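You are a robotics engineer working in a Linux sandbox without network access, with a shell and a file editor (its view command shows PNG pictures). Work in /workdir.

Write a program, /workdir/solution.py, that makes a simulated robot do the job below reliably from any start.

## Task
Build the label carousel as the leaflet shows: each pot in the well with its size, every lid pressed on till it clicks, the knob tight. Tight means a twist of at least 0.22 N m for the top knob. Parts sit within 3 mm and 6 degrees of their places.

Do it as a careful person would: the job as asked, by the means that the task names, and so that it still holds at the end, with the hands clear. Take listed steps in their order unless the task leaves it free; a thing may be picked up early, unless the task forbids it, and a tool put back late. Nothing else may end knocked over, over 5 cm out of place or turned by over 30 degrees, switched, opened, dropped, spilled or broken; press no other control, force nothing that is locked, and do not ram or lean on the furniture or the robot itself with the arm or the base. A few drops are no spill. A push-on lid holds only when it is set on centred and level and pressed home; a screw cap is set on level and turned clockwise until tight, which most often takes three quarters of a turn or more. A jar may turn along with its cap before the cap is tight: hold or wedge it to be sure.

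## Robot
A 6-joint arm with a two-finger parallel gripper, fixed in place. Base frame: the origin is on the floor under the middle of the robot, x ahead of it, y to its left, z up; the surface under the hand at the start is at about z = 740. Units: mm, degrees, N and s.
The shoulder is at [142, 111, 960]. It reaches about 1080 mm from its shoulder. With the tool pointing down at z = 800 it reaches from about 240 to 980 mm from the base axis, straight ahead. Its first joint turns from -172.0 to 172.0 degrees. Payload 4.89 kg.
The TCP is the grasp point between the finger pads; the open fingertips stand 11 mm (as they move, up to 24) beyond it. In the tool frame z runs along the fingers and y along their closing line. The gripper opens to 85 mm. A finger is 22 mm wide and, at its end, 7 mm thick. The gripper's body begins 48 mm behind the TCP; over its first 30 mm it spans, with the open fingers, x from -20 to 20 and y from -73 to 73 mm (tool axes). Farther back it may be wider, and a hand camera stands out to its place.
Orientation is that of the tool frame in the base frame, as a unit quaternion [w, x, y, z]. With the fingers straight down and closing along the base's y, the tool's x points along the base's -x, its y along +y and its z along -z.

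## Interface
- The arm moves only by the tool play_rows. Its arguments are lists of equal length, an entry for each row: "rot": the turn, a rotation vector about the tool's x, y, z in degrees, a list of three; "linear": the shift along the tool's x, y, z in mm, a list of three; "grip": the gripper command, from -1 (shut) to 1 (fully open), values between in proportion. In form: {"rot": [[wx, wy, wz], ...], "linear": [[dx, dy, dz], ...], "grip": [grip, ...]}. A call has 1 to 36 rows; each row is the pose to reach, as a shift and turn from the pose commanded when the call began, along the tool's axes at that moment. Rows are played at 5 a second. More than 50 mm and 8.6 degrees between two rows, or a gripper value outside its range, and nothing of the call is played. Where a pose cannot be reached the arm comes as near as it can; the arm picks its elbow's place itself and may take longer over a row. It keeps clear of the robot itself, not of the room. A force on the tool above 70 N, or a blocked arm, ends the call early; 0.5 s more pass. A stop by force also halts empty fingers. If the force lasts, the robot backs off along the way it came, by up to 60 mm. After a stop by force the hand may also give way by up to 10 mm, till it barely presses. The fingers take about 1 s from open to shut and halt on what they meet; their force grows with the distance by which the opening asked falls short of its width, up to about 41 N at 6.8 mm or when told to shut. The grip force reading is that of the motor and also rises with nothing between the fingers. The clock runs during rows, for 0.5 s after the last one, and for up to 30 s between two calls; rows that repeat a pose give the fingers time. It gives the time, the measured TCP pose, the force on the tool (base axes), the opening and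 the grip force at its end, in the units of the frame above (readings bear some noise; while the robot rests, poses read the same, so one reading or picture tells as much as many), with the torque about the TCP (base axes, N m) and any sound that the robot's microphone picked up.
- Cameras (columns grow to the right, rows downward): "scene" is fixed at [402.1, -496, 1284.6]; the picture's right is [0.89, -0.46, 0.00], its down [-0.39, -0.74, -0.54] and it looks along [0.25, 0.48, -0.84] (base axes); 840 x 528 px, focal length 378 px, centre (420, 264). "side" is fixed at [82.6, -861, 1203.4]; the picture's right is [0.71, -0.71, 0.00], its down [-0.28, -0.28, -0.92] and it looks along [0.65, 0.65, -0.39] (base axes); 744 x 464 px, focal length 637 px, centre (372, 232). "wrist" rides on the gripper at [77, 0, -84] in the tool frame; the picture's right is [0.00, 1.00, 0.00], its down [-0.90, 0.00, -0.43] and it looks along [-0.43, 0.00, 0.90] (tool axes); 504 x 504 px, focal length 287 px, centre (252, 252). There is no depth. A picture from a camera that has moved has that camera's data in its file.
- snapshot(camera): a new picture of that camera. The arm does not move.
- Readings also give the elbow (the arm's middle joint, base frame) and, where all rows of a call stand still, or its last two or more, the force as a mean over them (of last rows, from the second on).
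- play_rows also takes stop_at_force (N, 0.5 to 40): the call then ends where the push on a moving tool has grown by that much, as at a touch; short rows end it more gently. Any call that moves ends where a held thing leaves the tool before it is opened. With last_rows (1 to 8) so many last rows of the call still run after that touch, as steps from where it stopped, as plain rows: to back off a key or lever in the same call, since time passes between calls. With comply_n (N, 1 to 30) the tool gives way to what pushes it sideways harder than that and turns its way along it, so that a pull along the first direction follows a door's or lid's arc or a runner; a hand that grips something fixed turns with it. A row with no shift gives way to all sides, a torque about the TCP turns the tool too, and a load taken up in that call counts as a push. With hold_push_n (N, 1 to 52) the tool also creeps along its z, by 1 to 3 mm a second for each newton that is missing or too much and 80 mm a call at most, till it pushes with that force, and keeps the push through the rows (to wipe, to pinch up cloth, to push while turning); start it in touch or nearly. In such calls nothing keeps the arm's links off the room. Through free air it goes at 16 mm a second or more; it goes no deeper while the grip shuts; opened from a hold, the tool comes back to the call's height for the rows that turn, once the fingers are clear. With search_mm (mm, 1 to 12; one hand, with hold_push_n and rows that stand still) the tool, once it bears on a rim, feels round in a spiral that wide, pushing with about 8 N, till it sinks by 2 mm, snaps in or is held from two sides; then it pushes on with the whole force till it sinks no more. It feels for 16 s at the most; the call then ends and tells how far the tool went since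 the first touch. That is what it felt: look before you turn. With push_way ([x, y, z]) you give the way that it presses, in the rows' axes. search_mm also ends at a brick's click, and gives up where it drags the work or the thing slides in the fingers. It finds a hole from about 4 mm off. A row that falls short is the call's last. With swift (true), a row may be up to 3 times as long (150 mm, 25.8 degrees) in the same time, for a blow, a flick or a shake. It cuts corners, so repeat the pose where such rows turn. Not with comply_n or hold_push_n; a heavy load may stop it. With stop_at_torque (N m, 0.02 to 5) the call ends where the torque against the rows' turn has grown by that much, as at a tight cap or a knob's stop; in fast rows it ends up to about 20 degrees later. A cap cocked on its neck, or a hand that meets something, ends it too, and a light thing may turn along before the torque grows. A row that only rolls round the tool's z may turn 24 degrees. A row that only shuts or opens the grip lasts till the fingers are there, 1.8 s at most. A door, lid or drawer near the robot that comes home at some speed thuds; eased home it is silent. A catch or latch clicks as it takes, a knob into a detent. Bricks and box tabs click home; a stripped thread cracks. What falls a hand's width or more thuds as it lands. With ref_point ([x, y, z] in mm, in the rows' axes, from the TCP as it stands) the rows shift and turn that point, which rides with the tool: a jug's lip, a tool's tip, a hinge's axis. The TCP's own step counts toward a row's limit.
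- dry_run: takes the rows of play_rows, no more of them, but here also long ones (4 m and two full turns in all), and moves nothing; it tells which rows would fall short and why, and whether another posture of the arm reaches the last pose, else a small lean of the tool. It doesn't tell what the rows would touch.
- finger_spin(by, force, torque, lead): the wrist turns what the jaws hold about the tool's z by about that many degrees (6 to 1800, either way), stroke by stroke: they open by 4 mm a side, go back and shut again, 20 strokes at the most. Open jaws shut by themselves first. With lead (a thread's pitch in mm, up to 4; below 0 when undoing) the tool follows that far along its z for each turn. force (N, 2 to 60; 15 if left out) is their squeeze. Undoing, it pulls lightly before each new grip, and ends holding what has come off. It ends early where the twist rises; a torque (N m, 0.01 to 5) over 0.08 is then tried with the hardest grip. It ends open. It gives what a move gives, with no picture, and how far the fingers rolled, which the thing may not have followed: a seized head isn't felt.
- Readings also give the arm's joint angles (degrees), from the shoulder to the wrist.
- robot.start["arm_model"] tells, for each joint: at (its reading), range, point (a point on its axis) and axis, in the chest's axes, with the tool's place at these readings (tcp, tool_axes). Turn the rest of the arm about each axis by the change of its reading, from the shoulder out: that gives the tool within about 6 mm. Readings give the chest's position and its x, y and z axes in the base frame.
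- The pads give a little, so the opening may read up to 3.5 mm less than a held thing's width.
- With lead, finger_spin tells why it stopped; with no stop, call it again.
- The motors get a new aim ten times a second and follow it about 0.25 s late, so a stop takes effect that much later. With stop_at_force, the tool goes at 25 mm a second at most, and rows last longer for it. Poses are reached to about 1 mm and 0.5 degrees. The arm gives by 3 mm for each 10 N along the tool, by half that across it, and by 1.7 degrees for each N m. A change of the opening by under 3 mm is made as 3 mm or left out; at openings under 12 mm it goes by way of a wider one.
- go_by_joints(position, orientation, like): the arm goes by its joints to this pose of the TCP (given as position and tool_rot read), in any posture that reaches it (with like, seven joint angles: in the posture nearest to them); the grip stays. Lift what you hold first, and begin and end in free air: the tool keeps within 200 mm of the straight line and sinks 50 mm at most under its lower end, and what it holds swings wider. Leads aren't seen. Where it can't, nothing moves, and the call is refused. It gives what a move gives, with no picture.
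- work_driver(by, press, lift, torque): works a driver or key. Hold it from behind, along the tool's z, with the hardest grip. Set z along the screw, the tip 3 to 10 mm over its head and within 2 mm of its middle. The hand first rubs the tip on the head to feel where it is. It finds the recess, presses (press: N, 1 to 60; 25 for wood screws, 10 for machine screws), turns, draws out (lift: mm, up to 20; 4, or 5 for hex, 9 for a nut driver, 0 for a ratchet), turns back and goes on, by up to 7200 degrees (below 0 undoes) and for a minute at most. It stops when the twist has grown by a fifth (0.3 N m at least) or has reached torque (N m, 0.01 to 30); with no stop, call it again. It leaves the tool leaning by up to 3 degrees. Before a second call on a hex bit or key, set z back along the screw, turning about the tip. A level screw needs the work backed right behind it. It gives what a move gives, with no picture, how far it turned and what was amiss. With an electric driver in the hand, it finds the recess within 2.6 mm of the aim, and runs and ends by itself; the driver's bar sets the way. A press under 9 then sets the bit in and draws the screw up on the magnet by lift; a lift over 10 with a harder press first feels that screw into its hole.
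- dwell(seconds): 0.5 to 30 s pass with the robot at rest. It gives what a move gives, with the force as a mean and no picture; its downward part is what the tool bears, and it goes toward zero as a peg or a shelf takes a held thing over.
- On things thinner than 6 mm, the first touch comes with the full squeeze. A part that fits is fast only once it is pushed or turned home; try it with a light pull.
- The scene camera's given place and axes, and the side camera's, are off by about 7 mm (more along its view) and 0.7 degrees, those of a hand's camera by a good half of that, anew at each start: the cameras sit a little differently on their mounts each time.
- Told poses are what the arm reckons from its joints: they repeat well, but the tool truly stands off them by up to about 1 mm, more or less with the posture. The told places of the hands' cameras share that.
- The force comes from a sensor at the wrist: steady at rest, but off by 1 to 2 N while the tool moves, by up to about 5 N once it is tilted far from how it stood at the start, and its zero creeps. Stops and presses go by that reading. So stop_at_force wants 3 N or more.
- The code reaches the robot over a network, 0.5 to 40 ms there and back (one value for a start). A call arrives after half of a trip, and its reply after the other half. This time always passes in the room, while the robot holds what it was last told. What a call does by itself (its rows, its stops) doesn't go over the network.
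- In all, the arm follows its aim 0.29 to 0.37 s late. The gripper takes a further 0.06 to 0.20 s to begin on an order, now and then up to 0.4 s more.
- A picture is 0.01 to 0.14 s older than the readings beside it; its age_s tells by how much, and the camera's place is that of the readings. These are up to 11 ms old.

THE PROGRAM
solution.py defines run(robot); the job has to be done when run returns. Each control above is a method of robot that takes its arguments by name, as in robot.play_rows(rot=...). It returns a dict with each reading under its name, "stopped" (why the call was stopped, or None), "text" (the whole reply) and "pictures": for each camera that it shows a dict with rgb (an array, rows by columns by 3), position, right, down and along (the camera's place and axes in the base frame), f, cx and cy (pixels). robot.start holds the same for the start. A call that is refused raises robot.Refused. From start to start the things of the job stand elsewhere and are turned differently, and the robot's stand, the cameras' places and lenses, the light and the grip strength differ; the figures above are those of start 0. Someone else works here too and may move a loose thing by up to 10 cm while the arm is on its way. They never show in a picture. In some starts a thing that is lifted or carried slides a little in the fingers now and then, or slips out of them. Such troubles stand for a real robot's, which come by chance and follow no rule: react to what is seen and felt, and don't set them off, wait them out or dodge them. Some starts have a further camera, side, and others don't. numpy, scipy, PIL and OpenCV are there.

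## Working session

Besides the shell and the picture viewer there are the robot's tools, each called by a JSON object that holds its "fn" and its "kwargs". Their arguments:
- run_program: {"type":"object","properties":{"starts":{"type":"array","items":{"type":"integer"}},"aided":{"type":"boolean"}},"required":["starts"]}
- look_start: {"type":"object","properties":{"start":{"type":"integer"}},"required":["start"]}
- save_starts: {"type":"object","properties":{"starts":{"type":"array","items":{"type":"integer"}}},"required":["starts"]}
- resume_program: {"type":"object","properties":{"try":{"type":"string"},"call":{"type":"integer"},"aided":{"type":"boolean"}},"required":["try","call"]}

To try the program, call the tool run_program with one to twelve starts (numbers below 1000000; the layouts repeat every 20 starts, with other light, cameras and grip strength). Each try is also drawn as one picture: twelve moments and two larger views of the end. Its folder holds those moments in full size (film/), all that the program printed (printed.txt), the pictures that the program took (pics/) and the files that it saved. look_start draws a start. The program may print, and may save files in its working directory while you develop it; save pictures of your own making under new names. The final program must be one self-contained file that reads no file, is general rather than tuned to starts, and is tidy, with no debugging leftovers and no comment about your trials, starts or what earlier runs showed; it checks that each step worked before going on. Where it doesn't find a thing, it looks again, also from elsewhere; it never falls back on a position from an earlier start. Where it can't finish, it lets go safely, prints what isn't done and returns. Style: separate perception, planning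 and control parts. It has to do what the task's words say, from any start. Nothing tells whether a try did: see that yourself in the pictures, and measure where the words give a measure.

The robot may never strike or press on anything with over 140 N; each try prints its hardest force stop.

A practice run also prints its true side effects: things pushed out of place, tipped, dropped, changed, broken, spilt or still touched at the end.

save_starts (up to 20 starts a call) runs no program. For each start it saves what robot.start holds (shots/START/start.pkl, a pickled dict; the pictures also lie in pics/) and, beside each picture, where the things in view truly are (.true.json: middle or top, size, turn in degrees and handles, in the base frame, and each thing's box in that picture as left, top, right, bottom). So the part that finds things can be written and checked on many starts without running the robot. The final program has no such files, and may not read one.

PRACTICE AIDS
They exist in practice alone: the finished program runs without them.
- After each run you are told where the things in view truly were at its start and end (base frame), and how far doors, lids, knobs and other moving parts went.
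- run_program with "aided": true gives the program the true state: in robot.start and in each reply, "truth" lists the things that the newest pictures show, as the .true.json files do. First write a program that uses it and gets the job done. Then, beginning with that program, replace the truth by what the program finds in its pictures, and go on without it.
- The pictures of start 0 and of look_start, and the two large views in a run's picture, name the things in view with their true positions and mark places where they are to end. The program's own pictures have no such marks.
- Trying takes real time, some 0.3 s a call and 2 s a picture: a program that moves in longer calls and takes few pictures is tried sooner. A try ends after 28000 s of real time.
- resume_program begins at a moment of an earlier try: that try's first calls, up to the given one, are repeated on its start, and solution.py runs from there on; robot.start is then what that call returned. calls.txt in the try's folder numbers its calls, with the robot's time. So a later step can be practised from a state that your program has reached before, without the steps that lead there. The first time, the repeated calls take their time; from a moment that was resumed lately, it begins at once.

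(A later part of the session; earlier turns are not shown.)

View /workdir/dev/end033_wrist.png

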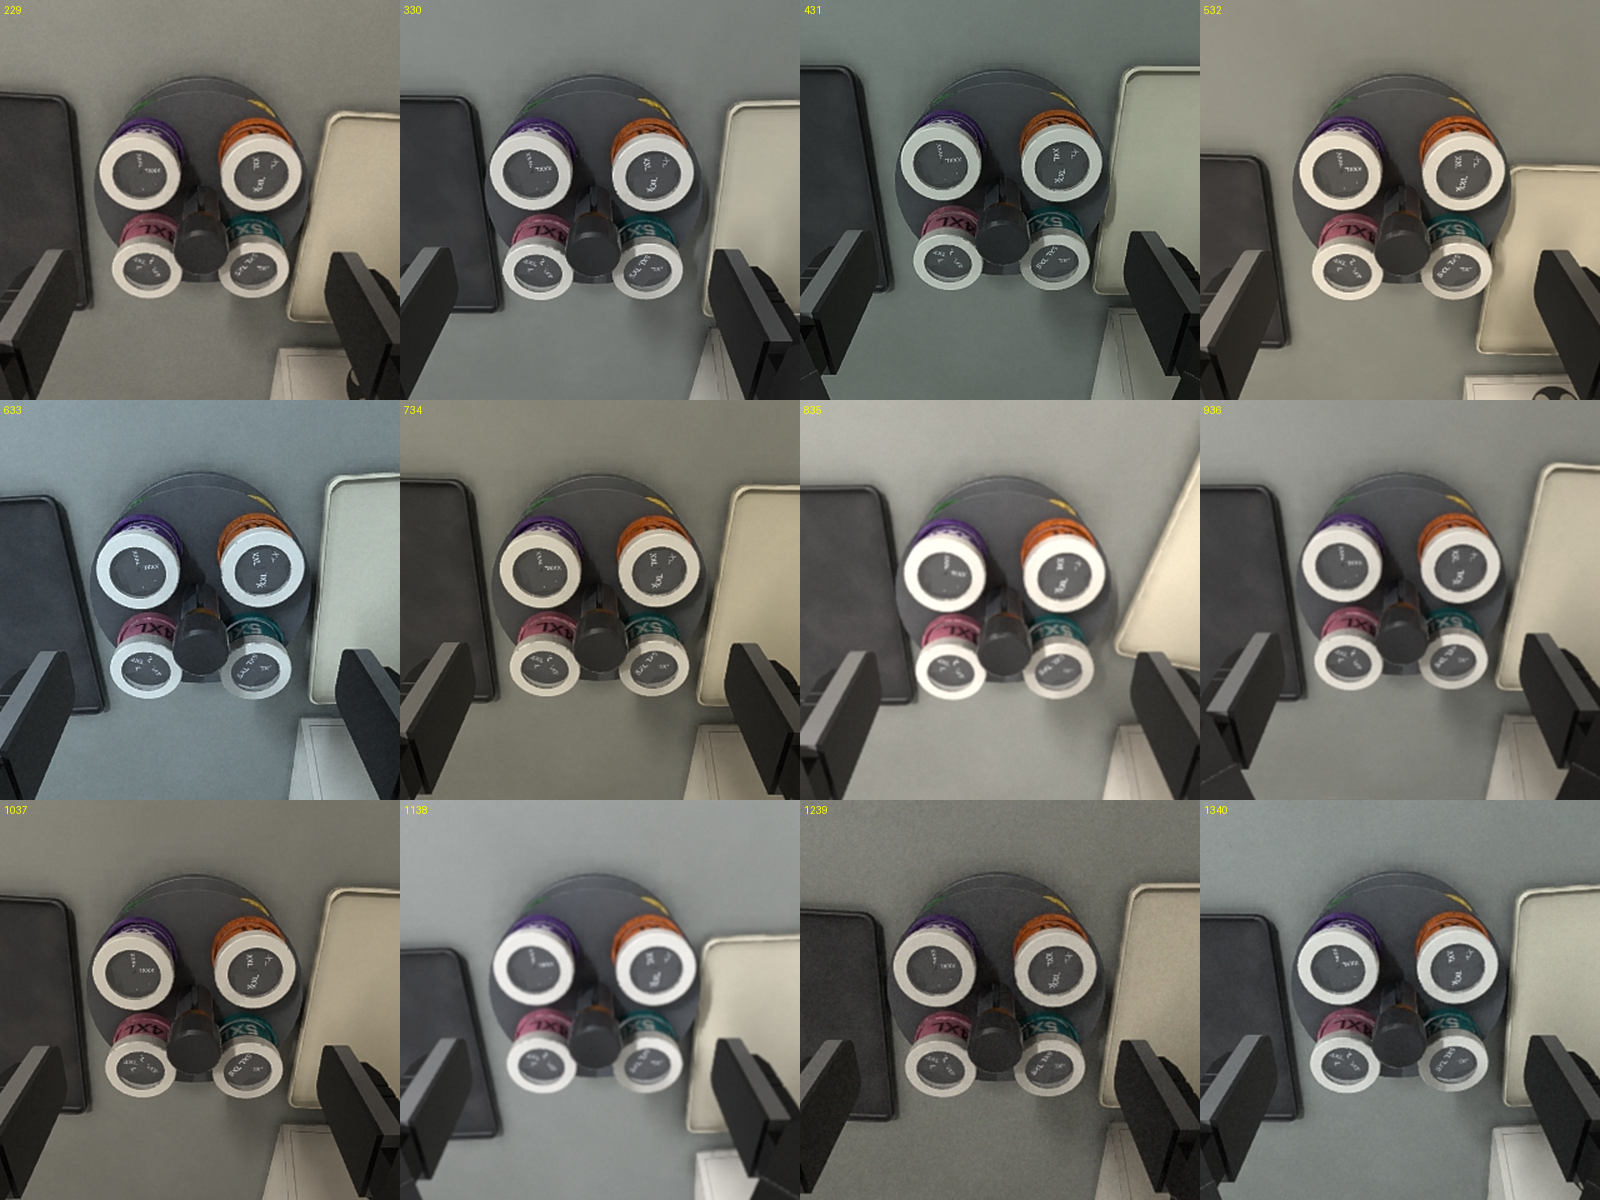

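View /workdir/dev/end033_scene.png

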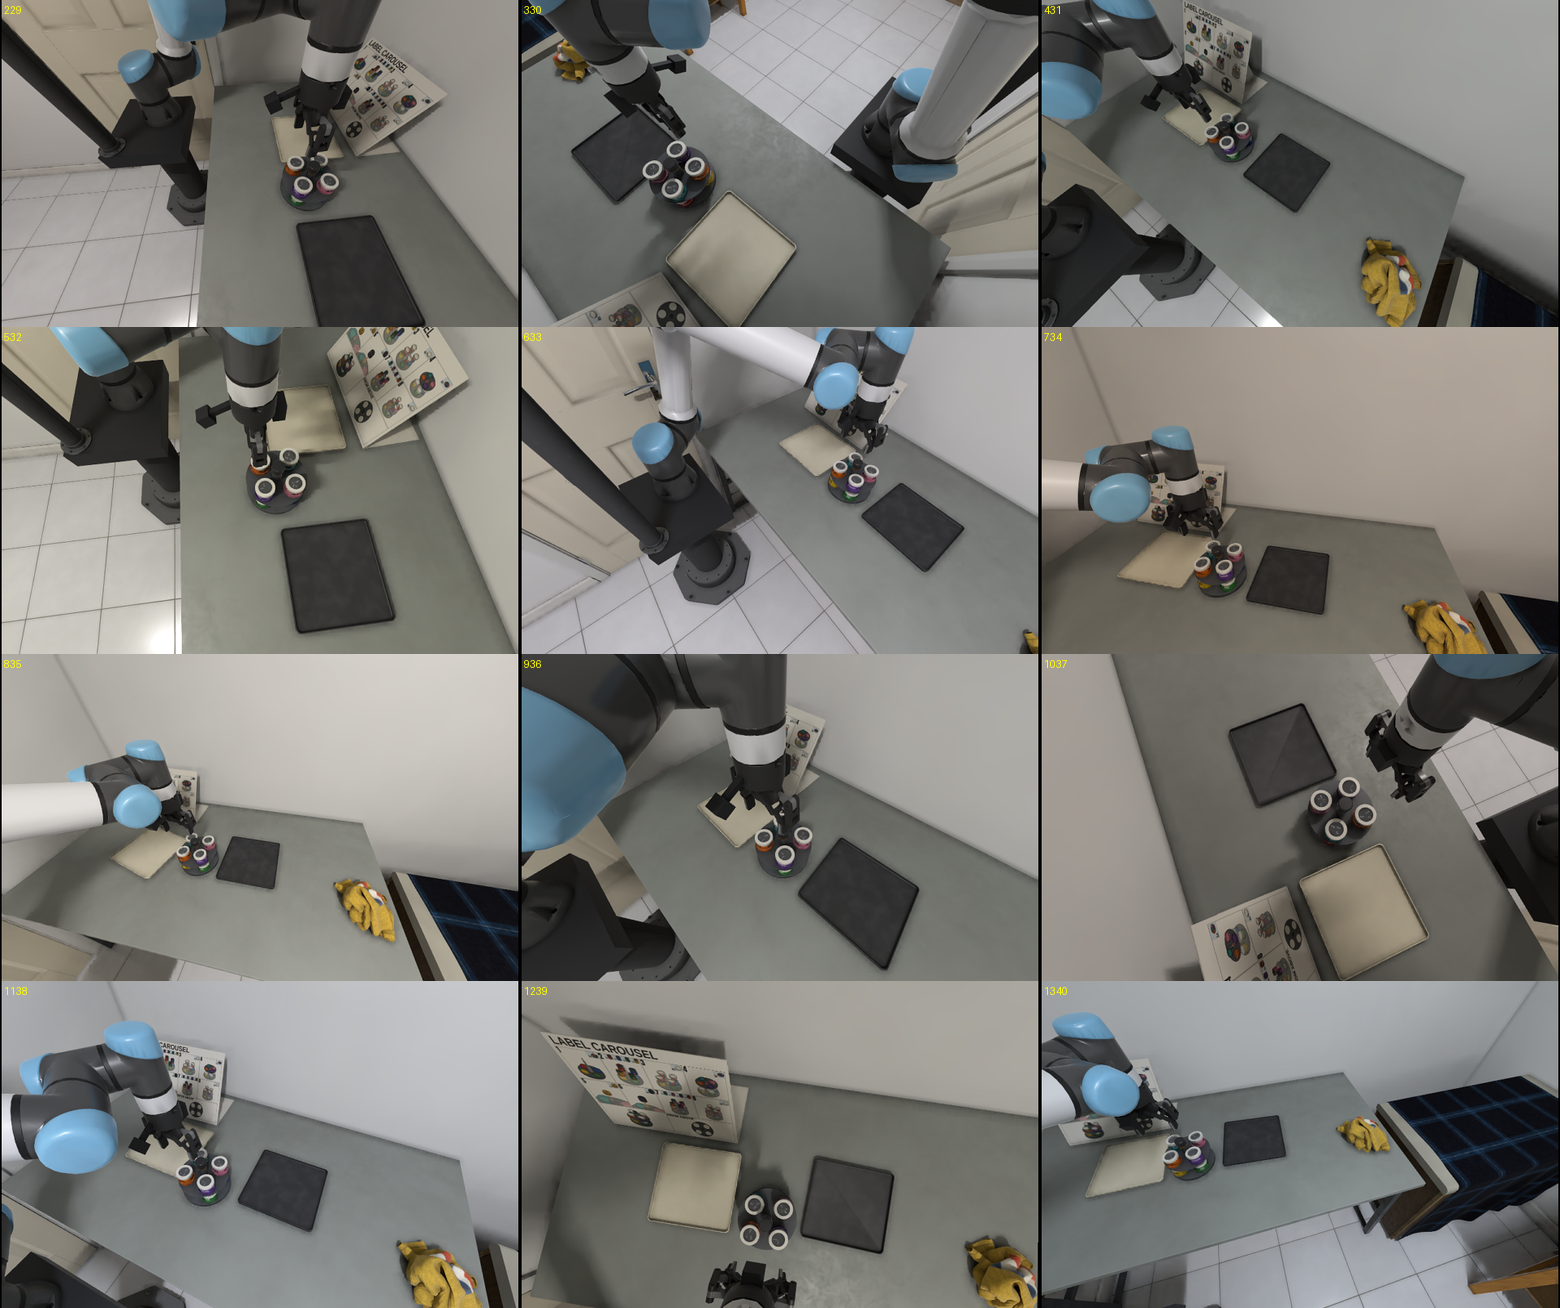

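```bash
cd /workdir; ls runs/033_start835/film; ls runs/033_start835/pics | head -8; python3 -c "
from PIL import Image, ImageDraw
import glob
fs=sorted(glob.glob('runs/033_start835/film/*.png'))
M=Image.new('RGB',(3*520,4*340))
for i,f in enumerate(fs):
    im=Image.open(f).convert('RGB'); w,h=im.size
    im=im.crop((int(w*.12),int(h*.40),int(w*.62),int(h*.85))).resize((520,340),Image.LANCZOS)
    ImageDraw.Draw(im).text((4,4),f.split('/')[-1],fill=(255,255,0))
    M.paste(im,((i%3)*520,(i//3)*340))
M.save('dev/f835.png')
"
```

```text
00_0s.png
01_23s.png
02_62s.png
03_85s.png
04_112s.png
05_160s.png
06_200s.png
07_278s.png
08_349s.png
09_553s.png
10_781s.png
11_825s.png
000_scene.json
000_scene.png
000_side.json
000_side.png
000_wrist.json
000_wrist.png
001_scene.json
001_scene.png
```

View /workdir/dev/f835.png

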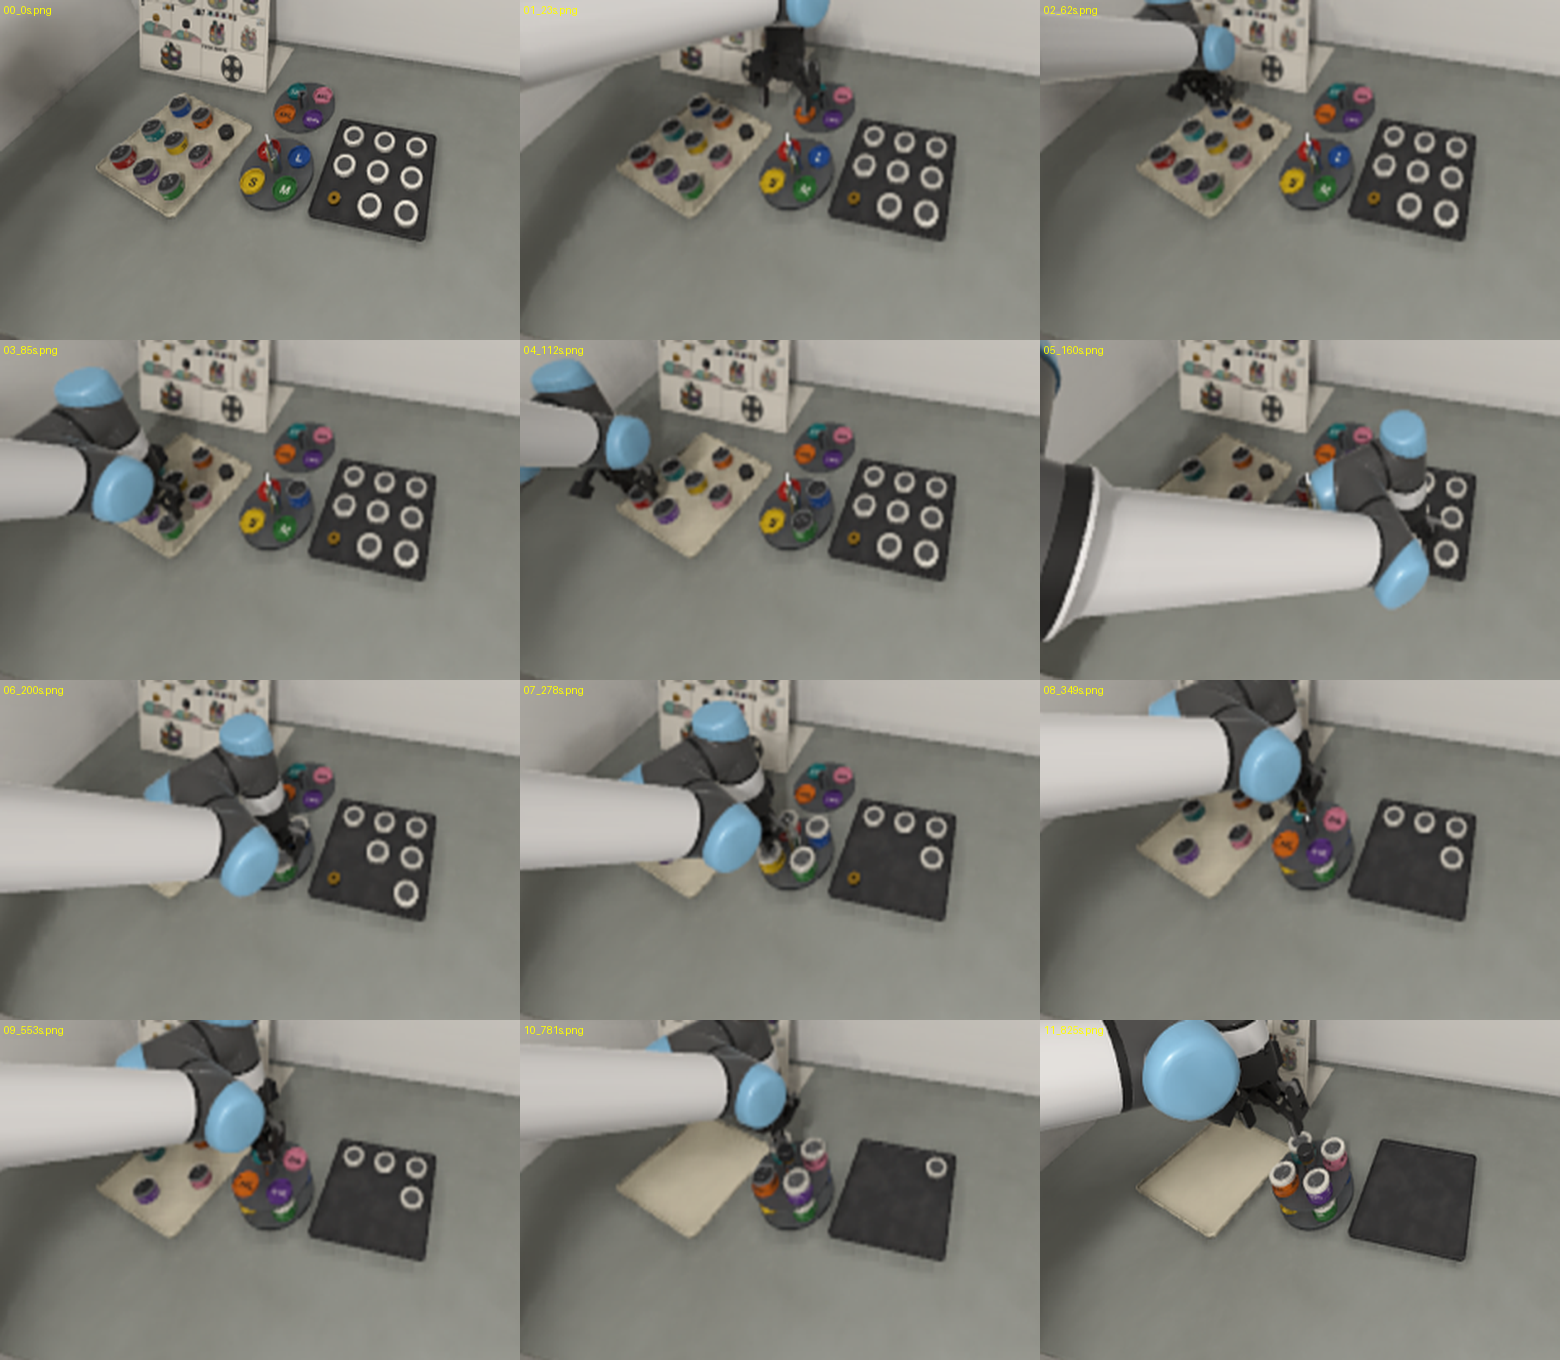

